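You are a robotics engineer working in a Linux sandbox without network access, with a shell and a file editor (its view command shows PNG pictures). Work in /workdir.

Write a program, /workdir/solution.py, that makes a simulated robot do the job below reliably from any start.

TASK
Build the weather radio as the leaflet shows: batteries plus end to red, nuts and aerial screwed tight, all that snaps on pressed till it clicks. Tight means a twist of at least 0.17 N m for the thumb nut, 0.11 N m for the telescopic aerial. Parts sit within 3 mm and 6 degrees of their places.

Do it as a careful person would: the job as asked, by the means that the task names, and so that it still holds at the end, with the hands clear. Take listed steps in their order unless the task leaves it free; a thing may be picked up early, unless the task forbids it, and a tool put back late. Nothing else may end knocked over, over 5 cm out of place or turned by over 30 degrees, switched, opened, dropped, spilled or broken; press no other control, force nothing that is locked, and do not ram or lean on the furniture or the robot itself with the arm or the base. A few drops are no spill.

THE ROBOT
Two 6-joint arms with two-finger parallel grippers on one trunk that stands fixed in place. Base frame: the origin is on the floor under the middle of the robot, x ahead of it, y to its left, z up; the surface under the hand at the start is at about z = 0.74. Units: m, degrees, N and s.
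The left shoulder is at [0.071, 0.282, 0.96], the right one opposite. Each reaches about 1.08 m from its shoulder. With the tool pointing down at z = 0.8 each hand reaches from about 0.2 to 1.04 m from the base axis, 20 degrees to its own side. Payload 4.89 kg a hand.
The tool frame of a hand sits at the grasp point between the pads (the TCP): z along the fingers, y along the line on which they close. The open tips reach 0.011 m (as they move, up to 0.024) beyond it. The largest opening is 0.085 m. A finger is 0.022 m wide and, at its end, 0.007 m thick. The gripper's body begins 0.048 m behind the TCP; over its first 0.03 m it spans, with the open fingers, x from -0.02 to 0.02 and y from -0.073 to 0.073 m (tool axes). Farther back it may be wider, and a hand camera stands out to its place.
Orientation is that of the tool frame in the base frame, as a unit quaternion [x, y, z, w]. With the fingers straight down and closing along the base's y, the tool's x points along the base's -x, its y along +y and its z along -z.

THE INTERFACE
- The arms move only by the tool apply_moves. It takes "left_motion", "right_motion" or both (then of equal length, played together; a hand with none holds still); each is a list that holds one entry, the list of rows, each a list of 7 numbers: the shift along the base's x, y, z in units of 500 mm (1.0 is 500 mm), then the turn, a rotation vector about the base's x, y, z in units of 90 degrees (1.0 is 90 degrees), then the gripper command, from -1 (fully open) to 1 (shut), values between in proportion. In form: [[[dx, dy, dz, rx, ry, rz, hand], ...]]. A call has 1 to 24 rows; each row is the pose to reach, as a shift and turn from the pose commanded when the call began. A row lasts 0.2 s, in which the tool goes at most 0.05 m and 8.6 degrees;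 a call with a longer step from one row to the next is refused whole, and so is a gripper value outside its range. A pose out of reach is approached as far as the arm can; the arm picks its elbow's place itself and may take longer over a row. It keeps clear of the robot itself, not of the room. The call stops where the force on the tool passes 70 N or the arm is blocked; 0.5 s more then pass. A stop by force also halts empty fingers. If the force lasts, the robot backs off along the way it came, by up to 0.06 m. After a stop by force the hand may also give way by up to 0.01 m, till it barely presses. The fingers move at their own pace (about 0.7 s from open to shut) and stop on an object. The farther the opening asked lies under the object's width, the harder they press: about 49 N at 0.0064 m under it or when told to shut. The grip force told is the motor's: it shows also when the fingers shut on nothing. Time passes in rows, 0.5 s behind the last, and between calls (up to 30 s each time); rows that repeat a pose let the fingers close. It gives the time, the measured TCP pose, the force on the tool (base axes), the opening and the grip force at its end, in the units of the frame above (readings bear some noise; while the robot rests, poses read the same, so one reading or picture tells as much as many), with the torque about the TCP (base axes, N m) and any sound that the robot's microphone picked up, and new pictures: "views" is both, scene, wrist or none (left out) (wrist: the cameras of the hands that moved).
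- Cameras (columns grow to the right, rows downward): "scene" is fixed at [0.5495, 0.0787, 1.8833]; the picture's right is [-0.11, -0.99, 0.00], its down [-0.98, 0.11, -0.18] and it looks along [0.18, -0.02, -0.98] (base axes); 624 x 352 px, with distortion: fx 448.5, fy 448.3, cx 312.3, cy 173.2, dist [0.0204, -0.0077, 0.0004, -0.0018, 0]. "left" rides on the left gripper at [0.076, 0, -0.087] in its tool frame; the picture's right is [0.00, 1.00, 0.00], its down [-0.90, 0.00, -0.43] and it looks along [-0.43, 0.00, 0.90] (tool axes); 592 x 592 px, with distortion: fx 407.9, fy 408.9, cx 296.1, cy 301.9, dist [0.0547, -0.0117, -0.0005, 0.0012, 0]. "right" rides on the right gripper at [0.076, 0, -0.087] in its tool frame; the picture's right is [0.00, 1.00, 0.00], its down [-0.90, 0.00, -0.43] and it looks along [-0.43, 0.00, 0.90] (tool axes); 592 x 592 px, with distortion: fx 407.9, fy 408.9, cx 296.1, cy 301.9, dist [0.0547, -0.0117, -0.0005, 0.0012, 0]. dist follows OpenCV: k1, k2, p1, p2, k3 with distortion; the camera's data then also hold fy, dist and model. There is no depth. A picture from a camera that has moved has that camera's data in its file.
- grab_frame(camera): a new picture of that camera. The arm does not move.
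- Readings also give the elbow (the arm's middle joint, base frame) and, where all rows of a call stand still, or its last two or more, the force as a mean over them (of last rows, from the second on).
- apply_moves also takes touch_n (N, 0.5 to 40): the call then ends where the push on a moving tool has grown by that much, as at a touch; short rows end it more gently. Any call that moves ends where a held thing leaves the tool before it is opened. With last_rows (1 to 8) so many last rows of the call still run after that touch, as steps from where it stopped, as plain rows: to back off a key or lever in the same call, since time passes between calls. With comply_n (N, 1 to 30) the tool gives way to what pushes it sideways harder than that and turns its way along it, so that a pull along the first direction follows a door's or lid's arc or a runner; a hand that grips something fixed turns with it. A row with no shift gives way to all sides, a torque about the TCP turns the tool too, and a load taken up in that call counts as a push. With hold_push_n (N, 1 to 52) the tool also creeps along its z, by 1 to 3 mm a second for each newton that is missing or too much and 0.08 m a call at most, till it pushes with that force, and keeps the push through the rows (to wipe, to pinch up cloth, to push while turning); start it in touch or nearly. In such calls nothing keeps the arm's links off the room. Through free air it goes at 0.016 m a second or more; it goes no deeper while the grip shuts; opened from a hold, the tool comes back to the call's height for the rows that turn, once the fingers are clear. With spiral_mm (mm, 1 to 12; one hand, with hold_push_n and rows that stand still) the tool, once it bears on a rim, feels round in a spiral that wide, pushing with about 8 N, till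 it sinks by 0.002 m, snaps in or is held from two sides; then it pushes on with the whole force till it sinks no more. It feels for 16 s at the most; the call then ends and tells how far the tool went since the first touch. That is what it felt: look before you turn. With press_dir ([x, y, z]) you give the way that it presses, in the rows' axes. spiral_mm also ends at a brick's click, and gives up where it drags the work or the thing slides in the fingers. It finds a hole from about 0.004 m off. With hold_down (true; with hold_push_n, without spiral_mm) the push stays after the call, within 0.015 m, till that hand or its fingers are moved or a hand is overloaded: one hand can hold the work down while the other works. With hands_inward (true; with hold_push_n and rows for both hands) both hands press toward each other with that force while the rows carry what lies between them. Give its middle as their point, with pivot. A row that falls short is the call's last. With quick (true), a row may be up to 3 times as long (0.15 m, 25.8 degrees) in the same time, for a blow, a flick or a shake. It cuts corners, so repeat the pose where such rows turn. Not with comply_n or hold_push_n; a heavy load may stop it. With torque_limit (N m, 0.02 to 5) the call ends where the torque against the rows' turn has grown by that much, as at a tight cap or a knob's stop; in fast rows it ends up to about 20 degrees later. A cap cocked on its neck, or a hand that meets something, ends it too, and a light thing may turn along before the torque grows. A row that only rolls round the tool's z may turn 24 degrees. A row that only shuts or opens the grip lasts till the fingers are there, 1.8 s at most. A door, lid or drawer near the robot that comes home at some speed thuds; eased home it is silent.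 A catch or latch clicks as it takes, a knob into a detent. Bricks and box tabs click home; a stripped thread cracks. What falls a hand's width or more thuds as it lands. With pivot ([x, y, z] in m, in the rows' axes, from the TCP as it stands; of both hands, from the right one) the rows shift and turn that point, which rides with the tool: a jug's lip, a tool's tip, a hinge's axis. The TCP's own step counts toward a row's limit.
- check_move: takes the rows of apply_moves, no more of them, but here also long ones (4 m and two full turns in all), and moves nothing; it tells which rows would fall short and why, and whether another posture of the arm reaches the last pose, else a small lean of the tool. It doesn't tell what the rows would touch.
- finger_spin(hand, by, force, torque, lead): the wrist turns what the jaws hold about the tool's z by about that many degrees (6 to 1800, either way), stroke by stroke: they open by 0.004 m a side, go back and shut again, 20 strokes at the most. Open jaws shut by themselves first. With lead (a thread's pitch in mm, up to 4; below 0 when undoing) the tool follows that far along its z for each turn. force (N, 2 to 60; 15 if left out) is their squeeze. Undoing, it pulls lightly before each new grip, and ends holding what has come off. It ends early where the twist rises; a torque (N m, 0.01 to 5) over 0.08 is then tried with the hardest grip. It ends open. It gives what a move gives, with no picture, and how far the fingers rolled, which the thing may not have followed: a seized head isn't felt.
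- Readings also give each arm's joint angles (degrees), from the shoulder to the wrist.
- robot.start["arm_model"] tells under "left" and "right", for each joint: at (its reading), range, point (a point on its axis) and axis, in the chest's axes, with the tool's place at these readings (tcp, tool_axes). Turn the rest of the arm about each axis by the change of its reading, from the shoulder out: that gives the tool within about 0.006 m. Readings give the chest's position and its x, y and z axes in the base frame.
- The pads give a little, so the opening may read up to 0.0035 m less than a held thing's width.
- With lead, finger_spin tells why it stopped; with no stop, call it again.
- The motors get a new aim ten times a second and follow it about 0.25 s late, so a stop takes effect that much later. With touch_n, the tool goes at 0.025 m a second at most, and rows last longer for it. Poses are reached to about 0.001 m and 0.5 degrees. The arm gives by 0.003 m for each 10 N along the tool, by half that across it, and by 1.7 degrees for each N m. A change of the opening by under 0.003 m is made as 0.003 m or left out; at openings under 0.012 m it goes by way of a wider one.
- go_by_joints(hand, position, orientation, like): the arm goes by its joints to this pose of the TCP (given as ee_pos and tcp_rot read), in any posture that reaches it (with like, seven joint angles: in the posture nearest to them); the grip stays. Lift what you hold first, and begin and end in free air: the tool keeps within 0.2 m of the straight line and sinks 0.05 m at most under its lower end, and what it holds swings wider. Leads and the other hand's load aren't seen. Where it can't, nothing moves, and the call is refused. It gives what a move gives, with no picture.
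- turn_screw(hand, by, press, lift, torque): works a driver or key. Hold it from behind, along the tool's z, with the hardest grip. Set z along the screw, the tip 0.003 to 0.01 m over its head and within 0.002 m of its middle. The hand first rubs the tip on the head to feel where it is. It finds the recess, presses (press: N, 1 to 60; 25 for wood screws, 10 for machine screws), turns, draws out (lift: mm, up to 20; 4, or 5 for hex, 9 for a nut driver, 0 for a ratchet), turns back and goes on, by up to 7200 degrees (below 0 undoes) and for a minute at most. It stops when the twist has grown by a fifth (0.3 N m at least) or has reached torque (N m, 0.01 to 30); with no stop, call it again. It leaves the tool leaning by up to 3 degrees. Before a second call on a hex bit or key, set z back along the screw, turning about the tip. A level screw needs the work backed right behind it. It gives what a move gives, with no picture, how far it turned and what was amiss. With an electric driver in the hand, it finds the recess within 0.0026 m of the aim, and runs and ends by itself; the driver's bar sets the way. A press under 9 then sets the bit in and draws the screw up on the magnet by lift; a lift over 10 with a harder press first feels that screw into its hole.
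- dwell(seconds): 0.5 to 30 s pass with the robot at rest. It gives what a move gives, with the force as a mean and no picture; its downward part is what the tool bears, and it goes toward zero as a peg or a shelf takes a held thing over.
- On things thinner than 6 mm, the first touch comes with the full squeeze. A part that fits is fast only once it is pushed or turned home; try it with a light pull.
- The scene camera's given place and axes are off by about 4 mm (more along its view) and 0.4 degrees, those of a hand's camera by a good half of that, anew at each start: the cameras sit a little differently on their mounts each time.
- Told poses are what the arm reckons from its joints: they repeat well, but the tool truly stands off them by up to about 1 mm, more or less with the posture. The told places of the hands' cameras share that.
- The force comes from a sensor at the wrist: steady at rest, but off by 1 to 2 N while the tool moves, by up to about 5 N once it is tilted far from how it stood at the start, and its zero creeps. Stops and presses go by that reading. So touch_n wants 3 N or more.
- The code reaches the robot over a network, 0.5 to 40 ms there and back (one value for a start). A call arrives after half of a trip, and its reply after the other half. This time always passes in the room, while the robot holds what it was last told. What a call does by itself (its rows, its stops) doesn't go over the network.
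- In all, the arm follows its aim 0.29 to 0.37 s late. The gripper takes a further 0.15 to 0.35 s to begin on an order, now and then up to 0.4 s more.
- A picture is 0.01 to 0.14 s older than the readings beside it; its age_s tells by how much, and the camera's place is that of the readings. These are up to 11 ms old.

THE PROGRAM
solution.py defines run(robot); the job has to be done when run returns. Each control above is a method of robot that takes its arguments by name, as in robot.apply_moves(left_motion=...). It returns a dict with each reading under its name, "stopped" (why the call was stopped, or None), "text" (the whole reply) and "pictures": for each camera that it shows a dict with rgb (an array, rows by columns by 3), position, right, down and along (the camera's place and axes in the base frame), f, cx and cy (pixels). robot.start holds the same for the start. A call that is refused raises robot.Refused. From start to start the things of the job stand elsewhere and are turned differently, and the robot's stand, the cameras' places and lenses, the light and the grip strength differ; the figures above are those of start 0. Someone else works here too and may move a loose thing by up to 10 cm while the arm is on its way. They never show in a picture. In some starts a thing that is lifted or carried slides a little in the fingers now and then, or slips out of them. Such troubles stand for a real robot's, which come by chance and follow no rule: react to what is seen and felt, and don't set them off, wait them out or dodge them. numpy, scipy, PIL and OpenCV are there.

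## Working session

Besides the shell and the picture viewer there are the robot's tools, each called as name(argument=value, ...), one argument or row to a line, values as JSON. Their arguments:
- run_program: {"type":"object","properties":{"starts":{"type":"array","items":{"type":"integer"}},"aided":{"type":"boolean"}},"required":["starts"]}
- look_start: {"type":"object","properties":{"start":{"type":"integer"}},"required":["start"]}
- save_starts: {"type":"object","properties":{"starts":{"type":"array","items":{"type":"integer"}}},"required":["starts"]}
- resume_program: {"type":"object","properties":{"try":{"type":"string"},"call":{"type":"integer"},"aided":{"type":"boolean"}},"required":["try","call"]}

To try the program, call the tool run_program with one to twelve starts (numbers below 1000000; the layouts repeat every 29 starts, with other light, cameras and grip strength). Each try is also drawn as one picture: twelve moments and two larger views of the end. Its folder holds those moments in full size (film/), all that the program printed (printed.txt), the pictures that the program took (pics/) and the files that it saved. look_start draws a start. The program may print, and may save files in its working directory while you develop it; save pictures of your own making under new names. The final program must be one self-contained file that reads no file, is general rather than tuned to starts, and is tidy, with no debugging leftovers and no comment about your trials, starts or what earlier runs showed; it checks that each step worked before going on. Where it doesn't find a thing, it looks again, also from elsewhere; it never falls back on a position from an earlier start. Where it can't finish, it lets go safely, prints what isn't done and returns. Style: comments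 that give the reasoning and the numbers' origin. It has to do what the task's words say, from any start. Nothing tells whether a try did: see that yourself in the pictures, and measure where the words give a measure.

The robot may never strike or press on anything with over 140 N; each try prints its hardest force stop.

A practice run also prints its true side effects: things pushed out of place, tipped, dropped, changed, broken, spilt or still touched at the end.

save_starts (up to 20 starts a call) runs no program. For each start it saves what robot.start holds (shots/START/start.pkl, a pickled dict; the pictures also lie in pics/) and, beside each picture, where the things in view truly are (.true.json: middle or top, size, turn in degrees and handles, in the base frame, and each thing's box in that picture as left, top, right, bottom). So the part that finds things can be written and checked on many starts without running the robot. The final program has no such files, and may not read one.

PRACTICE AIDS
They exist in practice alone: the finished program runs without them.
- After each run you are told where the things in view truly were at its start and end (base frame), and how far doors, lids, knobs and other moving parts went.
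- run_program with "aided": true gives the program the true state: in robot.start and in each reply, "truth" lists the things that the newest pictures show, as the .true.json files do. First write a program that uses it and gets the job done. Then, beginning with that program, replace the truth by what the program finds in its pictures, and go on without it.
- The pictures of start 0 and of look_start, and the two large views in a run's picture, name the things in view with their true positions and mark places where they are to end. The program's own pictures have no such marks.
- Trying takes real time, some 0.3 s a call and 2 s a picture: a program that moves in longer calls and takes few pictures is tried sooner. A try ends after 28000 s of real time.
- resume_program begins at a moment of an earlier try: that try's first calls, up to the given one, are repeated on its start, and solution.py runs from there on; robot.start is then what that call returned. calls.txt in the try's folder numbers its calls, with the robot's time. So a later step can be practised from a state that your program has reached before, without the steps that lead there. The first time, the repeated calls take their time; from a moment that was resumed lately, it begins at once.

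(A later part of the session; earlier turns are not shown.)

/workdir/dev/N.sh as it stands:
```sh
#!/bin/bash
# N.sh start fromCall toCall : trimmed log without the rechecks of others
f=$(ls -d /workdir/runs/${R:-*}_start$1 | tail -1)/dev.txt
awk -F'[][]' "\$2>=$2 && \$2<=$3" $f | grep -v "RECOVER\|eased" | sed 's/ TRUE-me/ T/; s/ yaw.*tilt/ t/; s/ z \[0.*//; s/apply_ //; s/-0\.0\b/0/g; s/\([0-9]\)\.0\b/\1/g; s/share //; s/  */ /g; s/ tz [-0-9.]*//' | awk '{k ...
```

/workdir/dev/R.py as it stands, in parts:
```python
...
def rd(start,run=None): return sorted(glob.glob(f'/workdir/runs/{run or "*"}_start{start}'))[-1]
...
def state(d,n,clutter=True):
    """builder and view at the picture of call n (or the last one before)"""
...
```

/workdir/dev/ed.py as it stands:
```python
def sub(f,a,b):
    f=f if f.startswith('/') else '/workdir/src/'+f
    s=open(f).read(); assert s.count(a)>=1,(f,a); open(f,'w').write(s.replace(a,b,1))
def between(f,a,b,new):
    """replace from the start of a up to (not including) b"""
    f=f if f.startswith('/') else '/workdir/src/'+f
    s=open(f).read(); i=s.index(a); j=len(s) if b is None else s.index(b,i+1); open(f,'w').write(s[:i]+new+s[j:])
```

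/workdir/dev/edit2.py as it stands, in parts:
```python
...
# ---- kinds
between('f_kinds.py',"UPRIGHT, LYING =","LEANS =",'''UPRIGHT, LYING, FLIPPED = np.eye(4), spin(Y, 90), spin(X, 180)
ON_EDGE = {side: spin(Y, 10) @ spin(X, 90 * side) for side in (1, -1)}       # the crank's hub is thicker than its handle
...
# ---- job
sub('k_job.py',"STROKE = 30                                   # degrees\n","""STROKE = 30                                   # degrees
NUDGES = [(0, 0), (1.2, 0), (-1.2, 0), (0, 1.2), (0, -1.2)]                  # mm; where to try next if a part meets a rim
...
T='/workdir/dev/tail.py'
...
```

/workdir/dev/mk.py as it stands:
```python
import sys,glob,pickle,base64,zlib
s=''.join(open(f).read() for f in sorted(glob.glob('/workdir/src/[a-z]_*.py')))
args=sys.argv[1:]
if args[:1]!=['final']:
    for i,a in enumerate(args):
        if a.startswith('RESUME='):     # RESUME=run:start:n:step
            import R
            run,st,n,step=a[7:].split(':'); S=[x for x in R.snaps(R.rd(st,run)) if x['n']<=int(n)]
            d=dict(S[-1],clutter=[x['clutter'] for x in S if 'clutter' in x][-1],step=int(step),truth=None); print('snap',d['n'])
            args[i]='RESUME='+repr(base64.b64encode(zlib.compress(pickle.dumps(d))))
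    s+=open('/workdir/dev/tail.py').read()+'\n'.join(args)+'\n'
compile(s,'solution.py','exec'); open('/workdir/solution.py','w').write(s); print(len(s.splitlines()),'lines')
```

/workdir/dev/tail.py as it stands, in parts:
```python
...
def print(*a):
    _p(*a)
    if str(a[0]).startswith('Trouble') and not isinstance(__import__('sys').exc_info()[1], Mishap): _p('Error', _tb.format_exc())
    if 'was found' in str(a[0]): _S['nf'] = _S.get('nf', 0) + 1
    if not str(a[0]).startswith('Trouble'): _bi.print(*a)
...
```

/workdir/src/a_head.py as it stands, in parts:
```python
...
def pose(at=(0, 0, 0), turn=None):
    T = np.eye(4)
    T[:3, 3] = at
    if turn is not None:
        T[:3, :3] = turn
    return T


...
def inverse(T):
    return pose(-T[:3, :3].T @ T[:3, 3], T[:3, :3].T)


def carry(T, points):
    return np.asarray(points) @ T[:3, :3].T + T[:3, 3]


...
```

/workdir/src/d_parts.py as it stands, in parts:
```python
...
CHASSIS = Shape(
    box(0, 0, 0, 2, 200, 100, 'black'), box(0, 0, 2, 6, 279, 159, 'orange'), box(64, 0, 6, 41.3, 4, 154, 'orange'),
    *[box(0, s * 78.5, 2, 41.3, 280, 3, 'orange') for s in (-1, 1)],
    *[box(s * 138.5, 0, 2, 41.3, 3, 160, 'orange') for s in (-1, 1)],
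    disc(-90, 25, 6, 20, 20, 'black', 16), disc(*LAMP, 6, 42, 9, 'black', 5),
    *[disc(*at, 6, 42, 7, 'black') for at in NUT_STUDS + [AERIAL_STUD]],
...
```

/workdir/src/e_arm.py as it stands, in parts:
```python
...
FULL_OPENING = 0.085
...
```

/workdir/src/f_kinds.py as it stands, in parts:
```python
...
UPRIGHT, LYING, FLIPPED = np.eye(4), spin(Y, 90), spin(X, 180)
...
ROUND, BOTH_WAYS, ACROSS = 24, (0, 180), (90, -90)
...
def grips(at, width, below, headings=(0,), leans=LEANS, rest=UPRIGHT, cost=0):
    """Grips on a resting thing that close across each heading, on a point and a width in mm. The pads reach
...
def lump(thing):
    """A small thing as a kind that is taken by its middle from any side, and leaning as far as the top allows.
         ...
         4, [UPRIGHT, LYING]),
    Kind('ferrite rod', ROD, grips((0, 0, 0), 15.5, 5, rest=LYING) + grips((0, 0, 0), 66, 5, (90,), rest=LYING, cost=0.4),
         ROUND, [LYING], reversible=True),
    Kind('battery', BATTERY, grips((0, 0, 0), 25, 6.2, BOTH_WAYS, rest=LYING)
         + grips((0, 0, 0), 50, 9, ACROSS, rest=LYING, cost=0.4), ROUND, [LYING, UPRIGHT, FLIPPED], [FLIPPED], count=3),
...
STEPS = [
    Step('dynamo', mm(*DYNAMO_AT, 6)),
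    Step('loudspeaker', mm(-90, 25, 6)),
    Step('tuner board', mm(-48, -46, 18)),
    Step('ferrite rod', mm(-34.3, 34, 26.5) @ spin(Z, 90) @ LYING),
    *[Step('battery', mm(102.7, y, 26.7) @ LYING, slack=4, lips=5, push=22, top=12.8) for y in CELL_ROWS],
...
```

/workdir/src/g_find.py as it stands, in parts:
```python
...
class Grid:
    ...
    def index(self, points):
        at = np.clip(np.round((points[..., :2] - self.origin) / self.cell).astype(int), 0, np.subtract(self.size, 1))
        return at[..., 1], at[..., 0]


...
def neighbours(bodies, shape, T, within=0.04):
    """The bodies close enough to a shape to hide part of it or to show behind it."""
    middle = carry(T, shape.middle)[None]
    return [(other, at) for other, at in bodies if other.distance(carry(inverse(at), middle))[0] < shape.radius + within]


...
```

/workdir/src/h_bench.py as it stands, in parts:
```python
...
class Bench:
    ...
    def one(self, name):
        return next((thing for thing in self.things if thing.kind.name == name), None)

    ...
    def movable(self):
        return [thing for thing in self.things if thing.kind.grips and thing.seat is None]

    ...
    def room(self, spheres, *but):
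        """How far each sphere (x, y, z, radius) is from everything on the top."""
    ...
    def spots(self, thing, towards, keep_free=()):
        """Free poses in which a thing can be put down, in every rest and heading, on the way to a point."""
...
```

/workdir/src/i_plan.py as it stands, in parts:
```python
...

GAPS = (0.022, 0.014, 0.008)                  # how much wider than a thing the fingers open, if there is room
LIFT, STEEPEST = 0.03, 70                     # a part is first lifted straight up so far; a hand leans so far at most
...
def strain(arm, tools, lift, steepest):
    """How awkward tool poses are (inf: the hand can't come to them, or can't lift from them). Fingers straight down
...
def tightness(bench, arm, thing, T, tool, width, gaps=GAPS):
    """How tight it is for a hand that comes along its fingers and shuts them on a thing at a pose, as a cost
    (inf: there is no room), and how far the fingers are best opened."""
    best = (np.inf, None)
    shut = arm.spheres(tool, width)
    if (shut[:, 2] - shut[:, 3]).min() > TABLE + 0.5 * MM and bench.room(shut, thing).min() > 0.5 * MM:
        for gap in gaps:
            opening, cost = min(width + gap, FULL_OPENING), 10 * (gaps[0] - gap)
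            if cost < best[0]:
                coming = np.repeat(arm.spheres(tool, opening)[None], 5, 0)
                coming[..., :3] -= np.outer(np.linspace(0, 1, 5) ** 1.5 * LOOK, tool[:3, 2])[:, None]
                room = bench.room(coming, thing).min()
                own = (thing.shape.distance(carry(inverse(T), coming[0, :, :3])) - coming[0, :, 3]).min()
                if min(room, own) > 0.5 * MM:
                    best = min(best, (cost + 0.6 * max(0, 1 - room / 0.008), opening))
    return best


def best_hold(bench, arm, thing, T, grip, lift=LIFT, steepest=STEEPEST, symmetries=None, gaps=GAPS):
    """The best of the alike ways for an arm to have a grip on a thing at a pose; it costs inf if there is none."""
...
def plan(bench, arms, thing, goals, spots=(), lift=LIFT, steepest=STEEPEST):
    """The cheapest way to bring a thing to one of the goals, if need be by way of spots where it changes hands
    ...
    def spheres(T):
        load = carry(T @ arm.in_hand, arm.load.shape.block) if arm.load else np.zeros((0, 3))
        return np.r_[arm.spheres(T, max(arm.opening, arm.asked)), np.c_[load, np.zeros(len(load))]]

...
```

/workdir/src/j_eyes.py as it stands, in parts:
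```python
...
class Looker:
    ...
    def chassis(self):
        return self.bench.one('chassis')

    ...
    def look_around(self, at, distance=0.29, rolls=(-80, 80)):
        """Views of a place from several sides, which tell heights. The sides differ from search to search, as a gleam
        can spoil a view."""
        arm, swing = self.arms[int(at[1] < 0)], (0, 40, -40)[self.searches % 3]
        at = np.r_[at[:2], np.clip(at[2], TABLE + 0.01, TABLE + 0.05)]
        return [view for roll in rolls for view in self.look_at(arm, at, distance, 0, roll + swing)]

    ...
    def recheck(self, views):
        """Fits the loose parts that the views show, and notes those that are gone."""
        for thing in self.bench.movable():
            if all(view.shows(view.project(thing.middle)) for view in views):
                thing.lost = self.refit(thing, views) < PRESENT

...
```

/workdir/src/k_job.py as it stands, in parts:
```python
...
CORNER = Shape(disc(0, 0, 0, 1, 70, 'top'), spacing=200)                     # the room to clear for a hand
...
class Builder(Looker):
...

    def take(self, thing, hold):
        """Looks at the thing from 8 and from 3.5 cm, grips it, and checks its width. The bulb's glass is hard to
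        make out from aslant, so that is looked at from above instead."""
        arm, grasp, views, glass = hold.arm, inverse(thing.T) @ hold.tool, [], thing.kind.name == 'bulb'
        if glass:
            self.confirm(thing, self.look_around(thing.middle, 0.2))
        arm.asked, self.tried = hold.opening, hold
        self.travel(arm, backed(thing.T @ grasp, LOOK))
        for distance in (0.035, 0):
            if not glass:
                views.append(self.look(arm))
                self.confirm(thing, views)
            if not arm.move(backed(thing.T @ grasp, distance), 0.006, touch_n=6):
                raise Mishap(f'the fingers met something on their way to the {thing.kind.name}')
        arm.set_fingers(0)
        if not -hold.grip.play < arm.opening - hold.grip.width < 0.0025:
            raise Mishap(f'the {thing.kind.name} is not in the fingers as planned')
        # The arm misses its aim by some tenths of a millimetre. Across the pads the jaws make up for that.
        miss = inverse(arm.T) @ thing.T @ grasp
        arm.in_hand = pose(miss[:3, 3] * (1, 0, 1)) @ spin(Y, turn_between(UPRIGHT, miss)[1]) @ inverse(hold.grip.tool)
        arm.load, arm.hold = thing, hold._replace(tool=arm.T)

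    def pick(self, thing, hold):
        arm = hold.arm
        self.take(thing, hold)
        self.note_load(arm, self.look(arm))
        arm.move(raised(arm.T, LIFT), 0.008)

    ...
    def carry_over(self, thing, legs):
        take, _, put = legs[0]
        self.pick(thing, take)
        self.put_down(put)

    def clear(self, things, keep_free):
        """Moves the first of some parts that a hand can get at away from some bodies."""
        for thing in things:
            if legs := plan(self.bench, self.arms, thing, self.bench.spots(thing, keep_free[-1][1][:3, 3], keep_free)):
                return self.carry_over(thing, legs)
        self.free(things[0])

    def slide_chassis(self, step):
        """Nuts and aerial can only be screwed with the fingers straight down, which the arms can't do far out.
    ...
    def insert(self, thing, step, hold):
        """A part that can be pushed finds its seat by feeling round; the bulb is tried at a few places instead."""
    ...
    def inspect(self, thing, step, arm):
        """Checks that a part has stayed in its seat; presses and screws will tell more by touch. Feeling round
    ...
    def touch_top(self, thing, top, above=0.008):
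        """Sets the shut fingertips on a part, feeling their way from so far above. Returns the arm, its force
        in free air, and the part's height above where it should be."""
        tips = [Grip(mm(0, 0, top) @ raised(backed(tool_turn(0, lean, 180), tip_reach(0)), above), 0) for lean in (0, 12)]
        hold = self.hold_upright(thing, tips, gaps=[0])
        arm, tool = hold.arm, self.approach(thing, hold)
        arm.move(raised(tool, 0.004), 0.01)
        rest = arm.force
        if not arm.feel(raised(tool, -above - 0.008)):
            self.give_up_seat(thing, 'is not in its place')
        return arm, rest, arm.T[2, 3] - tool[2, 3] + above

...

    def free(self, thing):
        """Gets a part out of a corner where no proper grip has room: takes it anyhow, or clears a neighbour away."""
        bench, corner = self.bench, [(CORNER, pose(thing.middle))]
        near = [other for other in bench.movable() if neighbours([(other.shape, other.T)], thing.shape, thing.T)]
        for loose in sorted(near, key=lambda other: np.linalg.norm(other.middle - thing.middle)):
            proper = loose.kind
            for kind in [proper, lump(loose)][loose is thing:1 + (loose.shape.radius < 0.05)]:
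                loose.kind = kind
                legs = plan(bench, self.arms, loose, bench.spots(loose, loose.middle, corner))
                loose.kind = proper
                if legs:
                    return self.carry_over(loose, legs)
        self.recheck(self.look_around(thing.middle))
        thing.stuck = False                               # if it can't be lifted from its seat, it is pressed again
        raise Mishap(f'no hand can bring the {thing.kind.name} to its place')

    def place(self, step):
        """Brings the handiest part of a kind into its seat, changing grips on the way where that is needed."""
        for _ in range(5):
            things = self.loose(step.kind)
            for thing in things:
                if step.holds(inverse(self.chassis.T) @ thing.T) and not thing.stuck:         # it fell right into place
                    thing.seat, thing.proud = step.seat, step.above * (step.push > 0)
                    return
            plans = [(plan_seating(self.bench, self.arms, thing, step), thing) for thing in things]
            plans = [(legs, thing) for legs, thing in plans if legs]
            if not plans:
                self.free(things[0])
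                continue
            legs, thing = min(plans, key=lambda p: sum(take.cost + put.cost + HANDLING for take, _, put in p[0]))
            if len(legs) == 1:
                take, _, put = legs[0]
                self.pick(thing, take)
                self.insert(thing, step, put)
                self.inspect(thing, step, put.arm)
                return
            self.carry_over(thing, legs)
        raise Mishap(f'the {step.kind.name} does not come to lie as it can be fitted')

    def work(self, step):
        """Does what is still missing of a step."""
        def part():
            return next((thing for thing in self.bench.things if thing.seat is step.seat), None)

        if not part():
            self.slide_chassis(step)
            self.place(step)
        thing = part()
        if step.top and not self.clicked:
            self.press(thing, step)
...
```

View /workdir/dev/m.png

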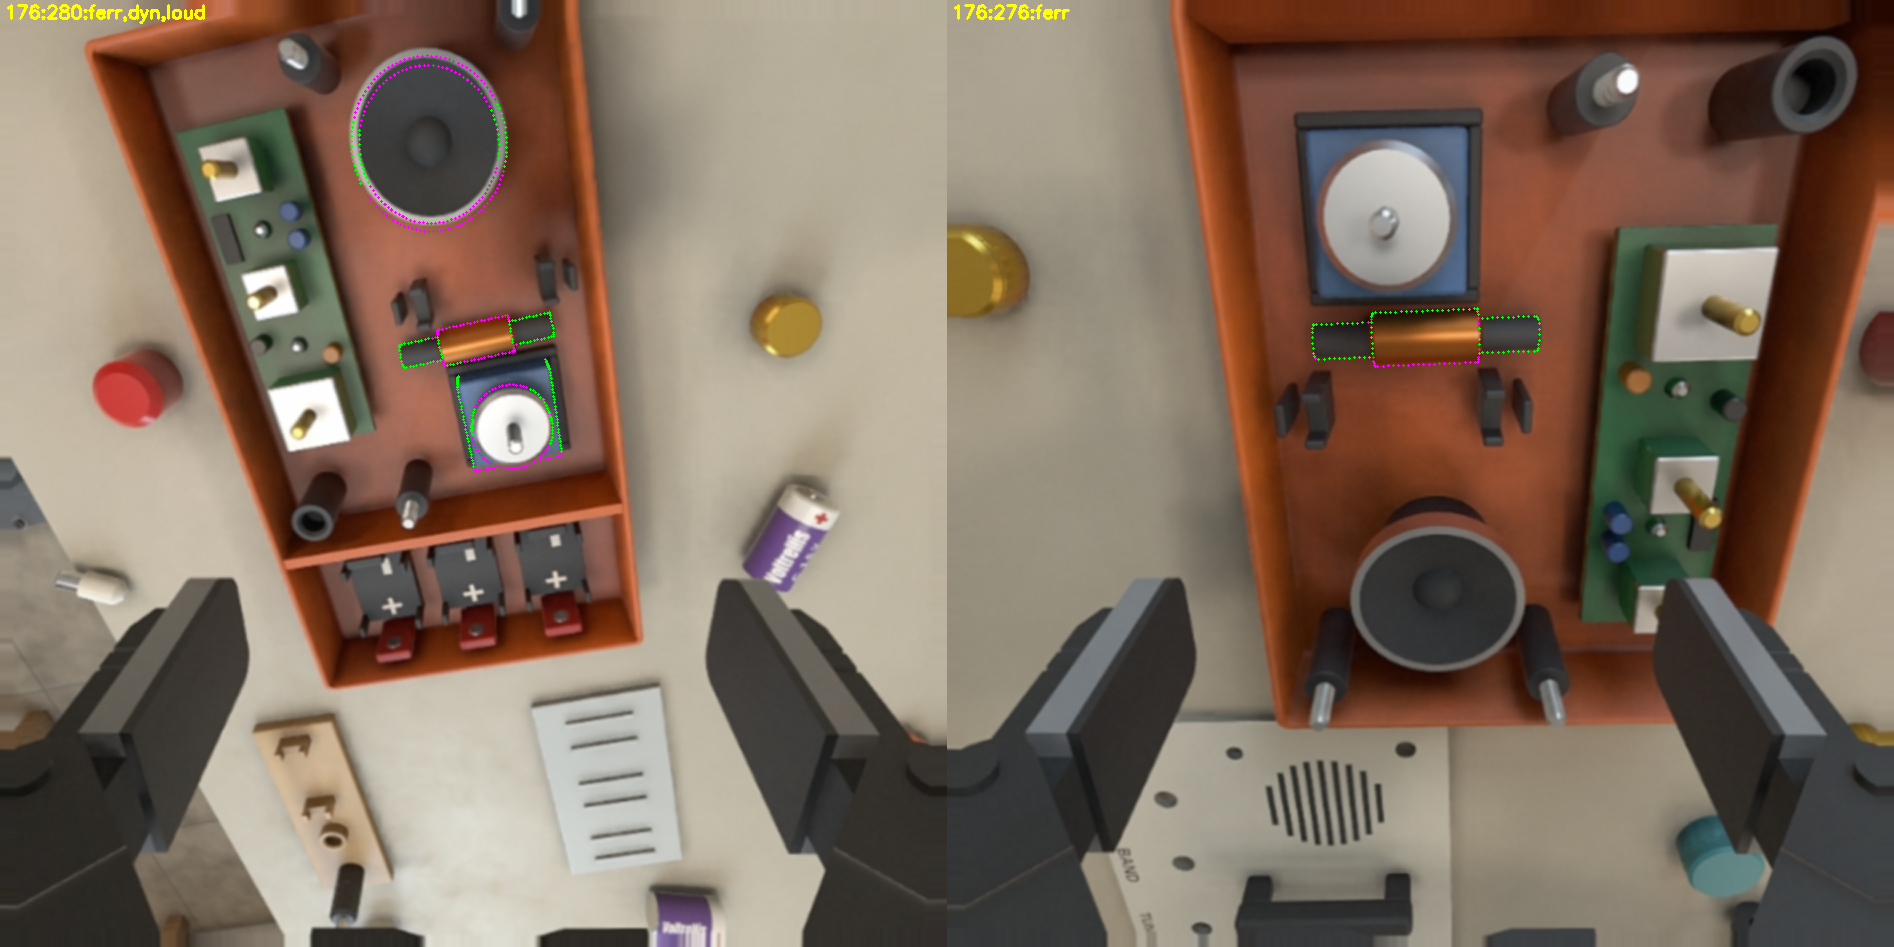

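```bash
cd /workdir/dev; cat > e.py <<'E'
from ed import *
sub('f_kinds.py',"""grips((0, 0, 0), 66, 5, (90,), rest=LYING, cost=0.4),
         ROUND""","""grips((0, 0, 0), 66, 5, (90,), rest=LYING, cost=0.4)
         + [grip for z in (28, 37) for grip in grips((0, 0, z), 10, 3.5, BOTH_WAYS, (0, 15, -15), LYING, z / 20)],
         ROUND""")
E
python e.py; cat > b4.py <<'E'
from R import *
for st,n in ((176,280),(166,231)):
    B,v=state(rd(st),n); b=B.bench; t=b.one('ferrite rod')
    print((inverse(B.chassis.T)@t.T).round(3)[:3,2:].T)
    for a in B.arms: print(a.side,[round(float(best_hold(b,a,t,t.T,g).cost),1) for g in t.kind.grips])
    for a in B.arms: print(a.side,[round(float(best_hold(b,a,t,t.T,g,gaps=(0.004,)).cost),1) for g in t.kind.grips])
E
OPENBLAS_NUM_THREADS=1 python b4.py
```

```text
[[-0.021  1.    -0.002]
 [-0.015  0.027  0.014]]
left [inf, inf, inf, inf, inf, inf, inf, inf, inf, inf, inf, inf, inf, inf, inf, inf, inf, inf, inf, inf, inf, inf, inf, inf, inf, inf]
right [inf, inf, inf, inf, inf, inf, inf, inf, inf, inf, inf, inf, inf, inf, inf, inf, inf, inf, inf, inf, inf, inf, inf, inf, inf, inf]
left [inf, inf, inf, inf, inf, inf, inf, inf, 0.9, 0.9, 0.9, 0.9, 1.0, 1.0, inf, inf, inf, inf, inf, inf, inf, inf, inf, inf, inf, inf]
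right [inf, inf, inf, inf, inf, inf, inf, inf, inf, inf, inf, inf, inf, inf, inf, inf, inf, inf, inf, inf, inf, inf, inf, inf, inf, inf]
[[-0.951  0.309 -0.   ]
 [-0.07   0.06   0.014]]
left [inf, inf, inf, inf, inf, inf, inf, inf, inf, inf, inf, inf, inf, inf, inf, inf, inf, inf, inf, inf, inf, inf, inf, inf, inf, inf]
right [inf, inf, inf, inf, inf, inf, inf, inf, inf, inf, inf, inf, inf, inf, inf, inf, inf, inf, inf, inf, inf, inf, inf, inf, inf, inf]
left [inf, inf, inf, inf, inf, inf, inf, inf, inf, inf, inf, inf, inf, inf, inf, inf, inf, inf, inf, inf, inf, inf, inf, inf, inf, inf]
right [inf, inf, inf, inf, inf, inf, inf, inf, inf, inf, inf, inf, inf, inf, inf, inf, inf, inf, inf, inf, inf, inf, inf, inf, inf, inf]
```

```bash
cd /workdir/dev; cat > e.py <<'E'
from ed import *
sub('f_kinds.py',"""cost=0.4)
         + [grip for z in (28, 37) for grip in grips((0, 0, z), 10, 3.5, BOTH_WAYS, (0, 15, -15), LYING, z / 20)],
""","cost=0.4),\n")
sub('i_plan.py',"GAPS = (0.022, 0.014, 0.008)                  # how much wider than a thing the fingers open, if there is room",
"GAPS = {0.022: 0, 0.014: 0.08, 0.008: 0.14, 0.004: 0.5}       # how much wider than a thing the fingers open, at what cost")
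sub('i_plan.py',"""        for gap in gaps:
            opening, cost = min(width + gap, FULL_OPENING), 10 * (gaps[0] - gap)
""","""        for gap, cost in gaps.items():
            opening = min(width + gap, FULL_OPENING)
""")
sub('k_job.py',"gaps=[0])","gaps={0: 0})")
between('k_job.py','    def free(','        self.recheck(self.look_around(thing.middle))','''    def free(self, thing):
        """Gets a part out of a corner where no proper grip has room: takes it anyhow, or clears a neighbour away.
        While the chassis is open, that may be a part that has only been laid into it."""
        bench, corner = self.bench, [(CORNER, pose(thing.middle))]
        laid_in = [self.part(step) for step in LAID_IN if self.part(step) and self.chassis.shape is CHASSIS]
        near = [other for other in bench.movable() + laid_in if neighbours([(other.shape, other.T)], thing.shape, thing.T)]
        for loose in sorted(near, key=lambda other: np.linalg.norm(other.middle - thing.middle)):
            proper = loose.kind
            for kind in [proper, lump(loose)][loose is thing:1 + (loose.shape.radius < 0.05)]:
                loose.kind = kind
                legs = plan(bench, self.arms, loose, bench.spots(loose, loose.middle, corner))
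                loose.kind = proper
                if legs:
                    loose.seat = None
                    return self.carry_over(loose, legs)
''')
sub('k_job.py','''        for _ in range(5):
            things = self.loose(step.kind)''','''        for _ in range(6):
            things = self.loose(step.kind)''')
sub('k_job.py','''            if len(legs) == 1:
                take, _, put = legs[0]
                self.pick(thing, take)
                self.insert(thing, step, put)
                self.inspect(thing, step, put.arm)
                return
            self.carry_over(thing, legs)
''','''            taken_out = [earlier for earlier in LAID_IN[:STEPS.index(step)] if not self.part(earlier)]
            if taken_out:                                 # they go back first, to keep the leaflet's order
                self.clear([thing], [(self.chassis.shape, self.chassis.T)])
                for earlier in taken_out:
                    self.place(earlier)
            elif len(legs) > 1:
                self.carry_over(thing, legs)
            else:
                take, _, put = legs[0]
                self.pick(thing, take)
                self.insert(thing, step, put)
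                return self.inspect(thing, step, put.arm)
''')
sub('k_job.py','''        def part():
            return next((thing for thing in self.bench.things if thing.seat is step.seat), None)

        if not part():
            self.slide_chassis(step)
            self.place(step)
        thing = part()
''','''        if not self.part(step):
            self.slide_chassis(step)
            self.place(step)
        thing = self.part(step)
''')
sub('k_job.py','''    def take(self''','''    def part(self, step):
        """The part that is in a step's seat, if any."""
        return next((thing for thing in self.bench.things if thing.seat is step.seat), None)

    def take(self''')
open('/workdir/src/f_kinds.py','a').write("LAID_IN = STEPS[:4]                           # nothing holds these but the panel\n")
E
python e.py; tail -3 ../src/f_kinds.py; python mk.py RESUME=028:166:227:3 STOP_AT=5; sed -n 225,229p /workdir/runs/028_start166/calls.txt | cut -c1-150
```

```text
    Step('cap', mm(*LAMP, 45), 1, top=26),
    Step('aerial', mm(*AERIAL_STUD, 46), 3.3, twist=0.11, steepest=55)]
LAID_IN = STEPS[:4]                           # nothing holds these but the panel
snap 227
2137 lines
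225 465.4 s apply_moves
226 470.2 s apply_moves
227 471.1 s apply_moves
228 478.0 s apply_moves
229 478.9 s apply_moves
```

resume_program(
  try="028_start166",
  call=227,
  aided=true,
)

```text
start 166: the program ran to its end; ended at 696 s after 83 calls; force stops 0; side effects: none; picture: runs/035_start166/film.png
truly, at the start (base frame, m): radio chassis middle [0.802, -0.001, 0.769], turned -89.0 degrees; loudspeaker middle [0.806, -0.408, 0.756], turned 104.0 degrees; dynamo middle [0.646, 0.051, 0.766], turned 66.0 degrees; tuner board middle [0.668, 0.399, 0.76], turned -1.0 degrees; radio panel middle [0.92, 0.311, 0.754], turned -91.0 degrees; ferrite rod middle [0.661, -0.399, 0.748], turned -9.0 degrees; radio battery middle [0.944, -0.072, 0.753], turned -70.0 degrees; radio battery middle [0.99, -0.186, 0.753], turned 96.0 degrees; radio battery middle [0.755, -0.232, 0.753], turned -142.0 degrees; battery lid middle [1.0, -0.32, 0.752], turned -121.0 degrees; thumb nut middle [0.955, 0.019, 0.748], turned -150.0 degrees; thumb nut middle [0.724, -0.354, 0.748], turned -155.0 degrees; telescopic aerial middle [0.631, -0.306, 0.815], turned -105.0 degrees; small knob middle [1.009, 0.063, 0.749], turned 74.0 degrees; small knob middle [0.729, 0.301, 0.749], turned -78.0 degrees; tuning knob middle [0.76, 0.191, 0.749], turned -23.0 degrees
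truly, at the end (base frame, m): radio chassis middle [0.802, -0.001, 0.769], turned -89.0 degrees; loudspeaker middle [0.793, 0.256, 0.756], turned -84.0 degrees; dynamo middle [0.652, -0.023, 0.766], turned 120.0 degrees; tuner board middle [0.755, 0.046, 0.778], turned -89.0 degrees; radio panel middle [0.92, 0.311, 0.754], turned -91.0 degrees; ferrite rod middle [0.861, 0.07, 0.754], turned 73.0 degrees; radio battery middle [0.944, -0.072, 0.753], turned -70.0 degrees; radio battery middle [0.99, -0.186, 0.753], turned 96.0 degrees; radio battery middle [0.755, -0.232, 0.753], turned -142.0 degrees; battery lid middle [1.0, -0.32, 0.752], turned -121.0 degrees; thumb nut middle [0.955, 0.019, 0.748], turned -150.0 degrees; thumb nut middle [0.724, -0.354, 0.748], turned -155.0 degrees; telescopic aerial middle [0.631, -0.306, 0.815], turned -105.0 degrees; small knob middle [1.009, 0.063, 0.749], turned 74.0 degrees; small knob middle [0.729, 0.301, 0.749], turned -78.0 degrees; tuning knob middle [0.76, 0.191, 0.749], turned -23.0 degrees
Not done: ferrite rod, battery
```

```bash
cd /workdir/dev; ./N.sh 166 0 90 | grep -v "sight\|refit" | head -30; OPENBLAS_NUM_THREADS=1 python R.py 166:70:ferr,chas; cat > b4.py <<'E'
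from R import *
B,v=state(rd(166),70); b=B.bench; t=b.one('ferrite rod'); C=inverse(B.chassis.T)
print((C@t.T).round(3)[:3,2:].T)
a=B.arms[0]
for g in t.kind.grips[:1]+t.kind.grips[7:8]:
    tools=t.T@t.kind.symmetries@g.tool; c=strain(a,tools,LIFT,STEEPEST); i=c.argmin(); s=a.spheres(tools[i],g.width); r=b.room(s,t)
    print(c[i],r.min(),carry(C,s[r.argmin(),:3]).round(3))
E
OPENBLAS_NUM_THREADS=1 python b4.py
```

```text
[0] STEP 3 ferrite rod cpu 2 t 0
[0] FREE ferrite rod
[0] take loudspeaker l lean 0 w 54 open 62 cost 0.3 at [0.825 0.089 0.784]
[6] gripped 53.5 F [-0.2 -0.1 0]
[8] put_down l lean 0 w 54 open 76 cost 0 at [0.792 0.257 0.778]
[14] l {'touch_': 4} at [792.3 256.7 778.1] F [0.1 -0.1 0.7] w 0.0535 | touch
[16] take dynamo r lean 0 w 40 open 48 cost 0.4 at [0.839 -0.021 0.778]
[23] gripped 40 F [-0.5 -0.1 1.3]
[25] put_down r lean 0 w 40 open 62 cost 0 at [0.652 -0.023 0.772]
[31] r {'touch_': 4} at [652.8 -23.1 772.3] F [-0.5 -0.3 2] w 0.04 | touch
[38] Trouble: no hand can bring the ferrite rod to its place.
[83] Not done: ferrite rod, battery
[83] END cpu 31
[[-0.951  0.309 -0.   ]
 [-0.07   0.06   0.014]]
0.010609776503813442 -0.00410968737261503 [-0.068  0.075  0.02 ]
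0.0014978678992208236 -0.004761459337858413 [-0.102  0.079  0.037]
```

View /workdir/dev/m.png

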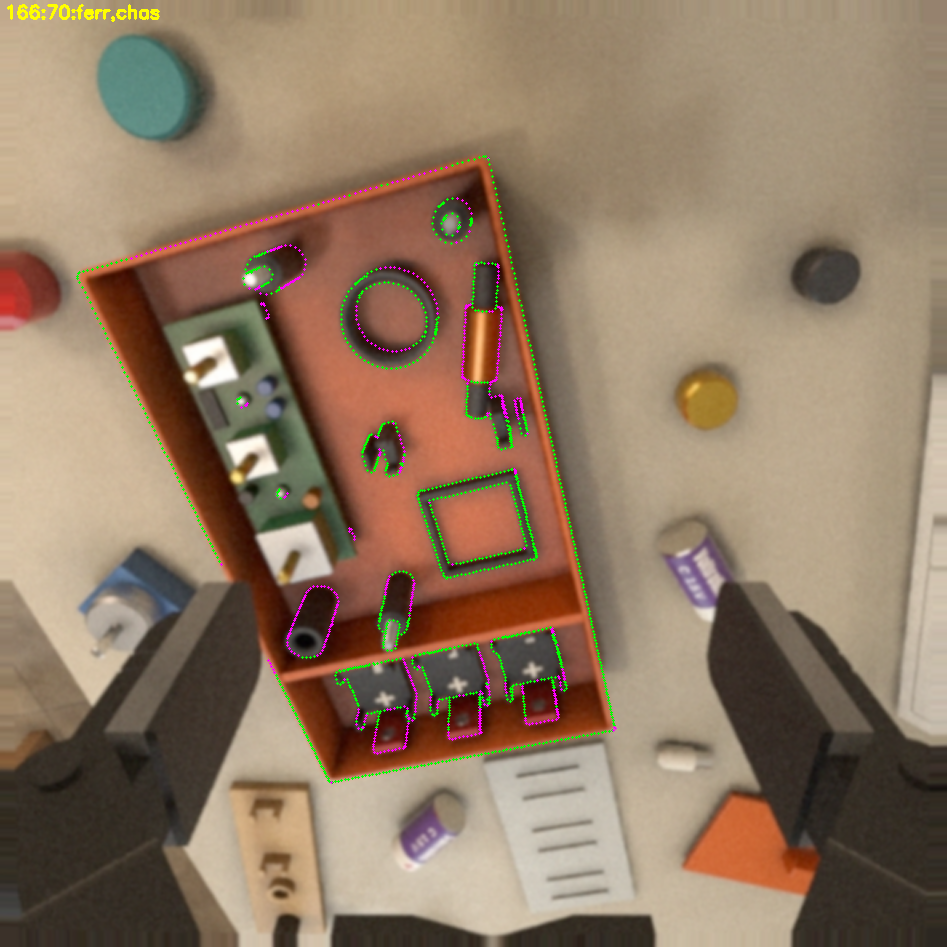

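```bash
cd /workdir/dev; python mk.py RESUME=034:176:280:3 STOP_AT=5 "del GAPS[0.004]"
```

```text
snap 280
2138 lines
```

resume_program(
  try="034_start176",
  call=280,
  aided=true,
)

```text
start 176: the program ran to its end; ended at 847 s after 97 calls; force stops 0; side effects: none; picture: runs/036_start176/film.png
truly, at the start (base frame, m): radio chassis middle [0.875, 0.049, 0.769], turned -90.0 degrees; loudspeaker middle [0.792, -0.138, 0.756], turned -173.0 degrees; dynamo middle [0.787, -0.228, 0.766], turned 142.0 degrees; tuner board middle [0.814, 0.326, 0.76], turned -90.0 degrees; radio panel middle [0.948, 0.341, 0.754], turned 89.0 degrees; ferrite rod middle [0.783, -0.324, 0.748], turned 155.0 degrees; radio battery middle [0.924, -0.339, 0.753], turned -19.0 degrees; radio battery middle [0.7, -0.34, 0.753], turned -115.0 degrees; radio battery middle [0.999, -0.047, 0.753], turned 59.0 degrees; battery lid middle [1.091, -0.283, 0.752], turned 42.0 degrees; thumb nut middle [0.694, 0.268, 0.748], turned -40.0 degrees; thumb nut middle [1.0, 0.058, 0.748], turned -140.0 degrees; telescopic aerial middle [0.708, -0.252, 0.815], turned -92.0 degrees; small knob middle [0.657, 0.171, 0.749], turned -150.0 degrees; small knob middle [0.768, 0.23, 0.749], turned -169.0 degrees; tuning knob middle [0.736, 0.009, 0.749], turned 31.0 degrees
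truly, at the end (base frame, m): radio chassis middle [0.841, 0.069, 0.769], turned -92.0 degrees; loudspeaker middle [0.701, 0.025, 0.756], turned -139.0 degrees; dynamo middle [0.806, 0.27, 0.766], turned 0.0 degrees; tuner board middle [0.82, 0.375, 0.76], turned 90.0 degrees; radio panel middle [0.948, 0.341, 0.754], turned 89.0 degrees; ferrite rod middle [0.868, 0.082, 0.754], turned -1.0 degrees; radio battery middle [0.924, -0.339, 0.753], turned -19.0 degrees; radio battery middle [0.7, -0.34, 0.753], turned -115.0 degrees; radio battery middle [0.999, -0.047, 0.753], turned 59.0 degrees; battery lid middle [1.091, -0.283, 0.752], turned 42.0 degrees; thumb nut middle [0.694, 0.268, 0.748], turned -40.0 degrees; thumb nut middle [1.0, 0.058, 0.748], turned -140.0 degrees; telescopic aerial middle [0.708, -0.252, 0.815], turned -92.0 degrees; small knob middle [0.657, 0.171, 0.749], turned -150.0 degrees; small knob middle [0.764, 0.439, 0.749], turned -154.0 degrees; tuning knob middle [0.744, 0.327, 0.749], turned 45.0 degrees
Not done: ferrite rod, battery
```

```bash
cd /workdir/dev; ./N.sh 176 0 190 | grep "take\|Troub\|inspect\|STEP\|done" | head -30
```

```text
[0] STEP 3 ferrite rod cpu 2 t 0
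[0] take dynamo l lean 0 w 40 open 48 cost 0.5 at [0.876 0.047 0.778]
[16] take loudspeaker l lean 0 w 54 open 62 cost 0.1 at [0.868 0.158 0.784]
[32] take tuner board l lean 0 w 18 open 26 cost 0.4 at [0.796 0.122 0.789]
[52] Trouble: no hand can bring the ferrite rod to its place.
[97] Not done: ferrite rod, battery
```

```bash
cd /workdir/dev; cat > e.py <<'E'
from ed import *
sub('k_job.py',""" or clears a neighbour away.
        While the chassis is open, that may be a part that has only been laid into it.\"\"\"""",""" or clears a neighbour away.\"\"\"""")
sub('k_job.py',"        laid_in = [self.part(step) for step in LAID_IN if self.part(step) and self.chassis.shape is CHASSIS]\n","")
sub('k_job.py',"bench.movable() + laid_in","bench.movable()")
sub('k_job.py',"                    loose.seat = None\n","")
between('k_job.py',"            taken_out = [","            elif len(legs) > 1","")
sub('k_job.py',"            elif len(legs) > 1","            if len(legs) > 1")
sub('f_kinds.py',"LAID_IN = STEPS[:4]                           # nothing holds these but the panel\n","")
E
python e.py; sed -n '/def place/,/def work/p' ../src/k_job.py; python mk.py RESUME=034:198:872:15 STOP_AT=17
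```

```text
    def place(self, step):
        """Brings the handiest part of a kind into its seat, changing grips on the way where that is needed."""
        for _ in range(6):
            things = self.loose(step.kind)
            for thing in things:
                if step.holds(inverse(self.chassis.T) @ thing.T) and not thing.stuck:         # it fell right into place
                    thing.seat, thing.proud = step.seat, step.above * (step.push > 0)
                    return
            plans = [(plan_seating(self.bench, self.arms, thing, step), thing) for thing in things]
            plans = [(legs, thing) for legs, thing in plans if legs]
            if not plans:
                self.free(things[0])
                continue
            legs, thing = min(plans, key=lambda p: sum(take.cost + put.cost + HANDLING for take, _, put in p[0]))
            if len(legs) > 1:
                self.carry_over(thing, legs)
            else:
                take, _, put = legs[0]
                self.pick(thing, take)
                self.insert(thing, step, put)
                return self.inspect(thing, step, put.arm)
        raise Mishap(f'the {step.kind.name} does not come to lie as it can be fitted')

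    def work(self, step):
snap 869
2128 lines
```

resume_program(
  try="034_start198",
  call=872,
  aided=true,
)

```text
start 198: the program ran to its end; ended at 2330 s after 104 calls; force stops 0; side effects: rd nut1 on the floor; picture: runs/037_start198/film.png
truly, at the start (base frame, m): radio chassis middle [0.815, -0.005, 0.769], turned -90.0 degrees; loudspeaker middle [0.73, -0.424, 0.756], turned -35.0 degrees; dynamo middle [0.816, -0.454, 0.766], turned 59.0 degrees; tuner board middle [0.737, 0.222, 0.76], turned -96.0 degrees; radio panel middle [0.885, 0.297, 0.754], turned -82.0 degrees; ferrite rod middle [0.708, -0.096, 0.748], turned -78.0 degrees; radio battery middle [0.94, 0.04, 0.753], turned -95.0 degrees; radio battery middle [0.848, -0.279, 0.758], turned 1.0 degrees; radio battery middle [0.777, -0.213, 0.753], turned 80.0 degrees; battery lid middle [1.043, -0.316, 0.752], turned 3.0 degrees; thumb nut middle [0.675, 0.253, 0.748], turned 26.0 degrees; thumb nut middle [0.652, -0.431, 0.748], turned -111.0 degrees; telescopic aerial middle [0.667, -0.346, 0.815], turned -103.0 degrees; small knob middle [0.674, 0.141, 0.749], turned -90.0 degrees; small knob middle [0.979, -0.146, 0.749], turned 105.0 degrees; tuning knob middle [0.656, 0.034, 0.749], turned -126.0 degrees
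truly, at the end (base frame, m): 
The radio is built.
```

```bash
cd /workdir/dev; ./N.sh 198 0 190 | grep "take\|Troub\|inspect\|STEP\|done\|exam\|find\|snap" | head -30;  python mk.py RESUME=034:199:799:17
```

```text
[4] find bulb 0.23 [0.741 -0.01 0.787][-1 0 -0.04]
[10] examined bulb 0.33 [0.741 -0.01 0.789] up [-1 0 -0.02] 
[10] find bulb 0.23 [0.75 -0.021 0.79][-1 0.01 -0.09]
[17] examined bulb 0.30 [0.75 -0.02 0.793] up [-1 0 0] 
[17] find bulb 0.22 [0.742 0.066 0.787][-1 0 0.03]
[24] examined bulb 0.49 [0.745 0.069 0.777] up [-0.95 -0.29 0.13] 
[28] find bulb 0.27 [1.028 0.24 0.756][0 0 1]
[34] examined bulb 0.36 [1.028 0.242 0.747] up [-1 0 0] 
[39] find bulb 0.26 [0.785 -0.027 0.802][0 0 1]
[45] examined bulb 0.58 [0.786 -0.027 0.802] up [0 0 1] 
[45] STEP 15 bulb cpu 33 t 2227
[45] take bulb r lean 0 w 14 open 36 cost 0.3 at [0.786 -0.027 0.833]
[64] inspect bulb 0.98 [-0.2 0.1 0.6][0.3 -0.5 0] 
[70] r {'hold_p': 25} at [758.7 -46.1 827.1] F [-3.3 -0.8 24.7] w 0 | heard: snap
[73] STEP 16 cap cpu 35 t 2276
[73] take cap l lean 0 w 30 open 52 cost 0 at [0.693 0.092 0.775]
[94] inspect cap 0.86 [0.8 0.1 0][0.5 -1.9 0] 
[100] l {'hold_p': 25} at [757.9 -45.2 836.4] F [-5.3 4.6 25.2] w 0 | heard: snap
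snap 799
2127 lines
```

resume_program(
  try="034_start199",
  call=803,
  aided=true,
)

```text
start 199: the program ran to its end; ended at 2023 s after 62 calls; force stops 0; side effects: rd knob2 on the floor; picture: runs/038_start199/film.png
truly, at the start (base frame, m): radio chassis middle [0.825, 0.094, 0.769], turned 3.0 degrees; loudspeaker middle [0.907, -0.299, 0.756], turned -51.0 degrees; dynamo middle [0.615, 0.053, 0.766], turned -57.0 degrees; tuner board middle [0.724, 0.474, 0.76], turned -15.0 degrees; radio panel middle [0.92, 0.354, 0.754], turned 96.0 degrees; ferrite rod middle [0.689, -0.182, 0.748], turned -91.0 degrees; radio battery middle [0.73, -0.049, 0.753], turned 56.0 degrees; radio battery middle [0.814, -0.286, 0.753], turned 8.0 degrees; radio battery middle [1.031, -0.195, 0.753], turned 162.0 degrees; battery lid middle [0.945, -0.165, 0.752], turned 0.0 degrees; thumb nut middle [0.921, -0.048, 0.748], turned 79.0 degrees; thumb nut middle [0.705, -0.041, 0.748], turned 135.0 degrees; telescopic aerial middle [0.63, -0.263, 0.815], turned -91.0 degrees; small knob middle [0.773, 0.214, 0.749], turned -46.0 degrees; small knob middle [0.626, 0.282, 0.749], turned 159.0 degrees; tuning knob middle [0.641, 0.159, 0.749], turned 103.0 degrees
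truly, at the end (base frame, m): radio chassis middle [0.774, 0.092, 0.769], turned 4.0 degrees; tuner board middle [0.729, 0.043, 0.778], turned 4.0 degrees; radio panel middle [0.735, 0.089, 0.796], turned 4.0 degrees; battery lid middle [0.875, 0.099, 0.789], turned 4.0 degrees; thumb nut middle [0.82, 0.082, 0.794], turned 113.0 degrees; thumb nut middle [0.653, 0.072, 0.794], turned -175.0 degrees; telescopic aerial middle [0.648, 0.145, 0.853], turned -138.0 degrees; small knob middle [0.683, 0.039, 0.796], turned 4.0 degrees; small knob middle [0.587, 0.3, 0.011], turned -66.0 degrees; tuning knob middle [0.775, 0.046, 0.796], turned 123.0 degrees; winding crank middle [0.803, 0.13, 0.802], turned 5.0 degrees; lamp dome middle [0.822, 0.037, 0.799], turned 133.0 degrees; check valve middle [0.68, -0.575, 0.751], turned -90.0 degrees; pump knob middle [0.76, -0.48, 0.754], turned -90.0 degrees; parts rest middle [0.631, -0.205, 0.75], turned -90.0 degrees; gasket middle [0.675, -0.675, 0.757], turned -90.0 degrees
The radio is built.
```

```bash
cd /workdir/dev; ./N.sh 199 0 190 | grep "take\|Troub\|inspect\|STEP\|done\|exam\|find\|snap\|top high\|SLID" | head -30
```

```text
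[4] find aerial 0.50 [0.659 -0.235 0.751][-0.99 0 -0.16] T [0 1 1] t 97
[10] examined aerial 0.52 [0.659 -0.235 0.754] up [-0.99 0 -0.13] T [0 1 -2] t 97
[10] STEP 17 aerial cpu 9 t 1823
[10] take aerial r lean 48 w 18 open 22 cost 4.1 at [0.625 -0.242 0.777]
[33] inspect aerial 0.71 [1.1 1.4 0.5][-1.5 0 0] T [2 0 2] t 0
[60] top high 1.1 z 943.5
```

```bash
cd /workdir/dev; export R=034; ./N.sh 172 528 560 | cut -c1-150; echo; ./N.sh 175 885 912; echo;  ./N.sh 200 568 596; echo; ./N.sh 175 988 1013
```

```text
[528] gripped 21.9 F [0.8 0.9 1.4]
[529] sight 0.84 [0.2 0.2 0][0 0 0] T [0 0 -1] t 180
[530] insert small knob l lean 0 w 22 open 44 cost 0 at [0.827 0.093 0.817]
[532] sight 0.83 [0.1 -0.1 -0.1][0 0.1 0] T [0 0 -1] t 180
[532] refit chassis 1 0.62 [0 -0.1 0][0 0 0] 
[535] l {'touch_': 4} at [827.2 93.8 826.7] F [0.9 1.3 1.9] w 0.0219 | touch
[536] l {'hold_p': 6} at [827.2 93.8 826.7] F [0.2 1.5 5.3] w 0.0219 | 
[537] l {'hold_p': 8, 'spiral': 3} at [824.3 93.5 826.7] F [-0.2 -1 10.1] w 0.0219 | went: [-0.0028, -0.0005, 0]
[538] l {'hold_p': 6} at [824 93.9 826.6] F [1 0.4 6.5] w 0.0219 | 
[539] lowered False [3.5 0.2 10.4][-0.2 -0.1 0] F [0.8 1.3 1.3] []
[542] sight 0.77 [0.3 0.1 -0.3][0 0.1 0] T [0 1 0] t 180
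[542] refit chassis 1 0.62 [-0.3 0.3 0][0 0 0] 
[545] l {'touch_': 4} at [828.2 93 826.7] F [0.2 1.2 2.4] w 0.0219 | touch
[546] l {'hold_p': 6} at [828.2 93 826.7] F [-0.9 1.7 7.2] w 0.0219 | 
[547] l {'hold_p': 8, 'spiral': 5} at [833.1 90.9 826.4] F [1.6 4 6.5] w 0.0219 | went: [0.005, -0.0024, 0]
[548] l {'hold_p': 6} at [832.9 90.6 826.4] F [1.7 2.8 6.3] w 0.0219 | 
[549] lowered False [-5.7 0.9 10.4][0.2 -0.1 0] F [1 1.7 1] []
[550] put_down l lean 0 w 22 open 44 cost 0 at [0.666 0.285 0.767]
[553] sight 0.77 [0.2 -0.2 0.3][0 0.1 0] T [-1 0 -1] t 180
[555] l {'touch_': 4} at [665.7 285 768.1] F [0.3 1.2 1.1] w 0.0216 | touch
[557] Trouble: the small knob does not go into its place.
[557] RELOCATE

[887] l {'touch_': 4} at [875.5 77.7 825.1] F [1.1 1.7 -0.3] w 0.0336 | touch
[888] l {'hold_p': 6} at [875.6 77.7 825.1] F [-0.2 2.1 6.3] w 0.0336 | 
[889] l {'hold_p': 8, 'spiral': 3} at [872.4 77 824.7] F [2.5 -1.7 6.8] w 0.0336 | went: [-0.0031, -0.0009, -0.0001]
[890] l {'hold_p': 6} at [872 77.6 825] F [1.6 -0.8 5.2] w 0.0336 | 
[892] lowered False [-1.2 3.1 9.6][-0.1 0 0.3] F [0.7 1 -1.2] []
[895] sight 0.78 [0.8 0.2 -1.2][0 0.3 0] T [0 0 1] t 179
[895] refit chassis 1 0.73 [0.1 0.1 0][0 0 0] 
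[898] l {'touch_': 4} at [876.2 78.1 825.1] F [0.9 0.7 0.3] w 0.0336 | touch
[899] l {'hold_p': 6} at [876.2 78.1 825.1] F [0.1 1.1 5] w 0.0332 | 
[900] l {'hold_p': 8, 'spiral': 5} at [880.2 75.4 825.1] F [0.8 2.7 6] w 0.0332 | went: [0.0042, -0.0026, 0]
[901] l {'hold_p': 6} at [880.2 75.4 825.1] F [0.7 2.8 6.1] w 0.0332 | 
[903] lowered False [-3 -4.8 9.6][-0.3 0.3 -0.3] F [0.2 0.9 0.2] []
[904] put_down l lean 0 w 34 open 56 cost 0 at [0.729 0.257 0.766]
[907] sight 0.80 [0.7 0 -1.1][0 0.4 0] T [0 0 0] t 180
[909] l {'touch_': 4} at [729.8 257.3 766.1] F [0.3 0.6 0] w 0.0332 | touch
[911] Trouble: the tuning knob does not go into its place.
[911] RELOCATE

[570] sight 0.78 [0.2 0.3 -0.2][0 0.1 0] T [0 0 0] t 180
[570] refit chassis 1 0.72 [-0.1 0.4 0][0 0 -0.1] 
[573] l {'touch_': 4} at [761.9 46.4 826.1] F [-0.9 -0.3 1.5] w 0.022 | touch
[574] l {'hold_p': 6} at [761.9 46.4 826.1] F [-2.2 0.2 6.7] w 0.022 | 
[575] l {'hold_p': 8, 'spiral': 3} at [758.6 45.5 825.8] F [1 -2.8 7.5] w 0.022 | went: [-0.0031, -0.0009, -0.0002]
[576] l {'hold_p': 6} at [758.8 45.5 825.8] F [1 -1.8 6.1] w 0.022 | 
[577] lowered False [-0.4 -3.4 9.3][-0.1 0.3 -0.4] F [0.3 -0.7 0.4] []
[580] sight 0.83 [0.2 0.2 -0.3][0 0.1 0] T [0 0 0] t 180
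[580] refit chassis 1 0.72 [-0.2 -0.3 0][0 0 0] 
[583] l {'touch_': 4} at [762.7 46.1 826] F [-0.4 -0.7 1.3] w 0.022 | touch
[584] l {'hold_p': 6} at [762.7 46.1 826] F [-1.2 -0.1 4.8] w 0.022 | 
[585] l {'hold_p': 8, 'spiral': 5} at [767.8 43.7 825.8] F [-0.7 2.5 8] w 0.022 | went: [0.0049, -0.0024, -0.0001]
[586] l {'hold_p': 6} at [767.7 43.6 825.8] F [0.4 1.6 5.8] w 0.022 | 
[587] lowered False [3.4 3.9 9][0 -0.1 0.1] F [-0.4 0.5 1.4] []
[588] put_down l lean 0 w 22 open 44 cost 0 at [0.659 0.271 0.767]
[591] sight 0.83 [0.1 -0.1 -0.4][0 0.1 0] T [0 -1 0] t 179
[593] l {'touch_': 4} at [658.6 271.2 766.7] F [-0.3 -0.9 1.5] w 0.022 | touch
[595] Trouble: the small knob does not go into its place.
[595] RELOCATE

[988] insert small knob l lean 1 w 22 open 44 cost 0 at [0.844 -0.011 0.817]
[991] sight 0.75 [-0.6 0 0.8][0 -0.1 0] T [1 1 0] t 1
[991] refit chassis 1 0.53 [0.2 0.1 0][0 0 -0.1] 
[994] l {'touch_': 4} at [844.9 -10.6 816.1] F [0.8 1.2 -0.2] w 0.0216 | touch
[995] l {'hold_p': 6} at [845.2 -10.6 815.9] F [-0.1 1.4 6.4] w 0.0216 | 
[996] lowered True [-0.1 -0.4 -0.3][0.1 0.2 0.1] F [0.8 0.8 0] []
[999] refit chassis 1 0.62 [0 -0.5 0][0 0 0] 
[999] inspect small knob 0.91 [-0.4 -0.5 0.3][-0.8 0.4 0] T [2 1 0] t 0
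[999] approach small knob l lean 12 w 0 open 0 cost 0.1 at [0.845 -0.006 0.838]
[1001] refit chassis 1 0.70 [-0.1 0.9 0][0 0 0.2] 
[1003] l {'touch_': 4} at [844.9 -4.9 830.3] F [1.3 1.4 1.6] w 0 | touch
[1003] top high 0.2 z 830.3
[1004] l {'hold_p': 15} at [845.5 -4.2 829] F [-1.2 5 14.7] w 0 | 
[1005] l {'hold_p': 25} at [845.7 -4.2 828.7] F [-3.8 5.9 24.8] w 0 | 
[1006] l {'hold_p': 35} at [845.6 -4.2 828.2] F [-6.4 6.8 35.1] w 0 | 
[1007] l {'hold_p': 45} at [845.7 -4.3 828.1] F [-7.1 5.4 45.2] w 0 | 
[1012] Trouble: the small knob does not click.
[1012] STEP 12 small knob cpu 240 t 2389
[1012] take small knob r lean 1 w 22 open 44 cost 0.1 at [0.844 -0.01 0.816]
```

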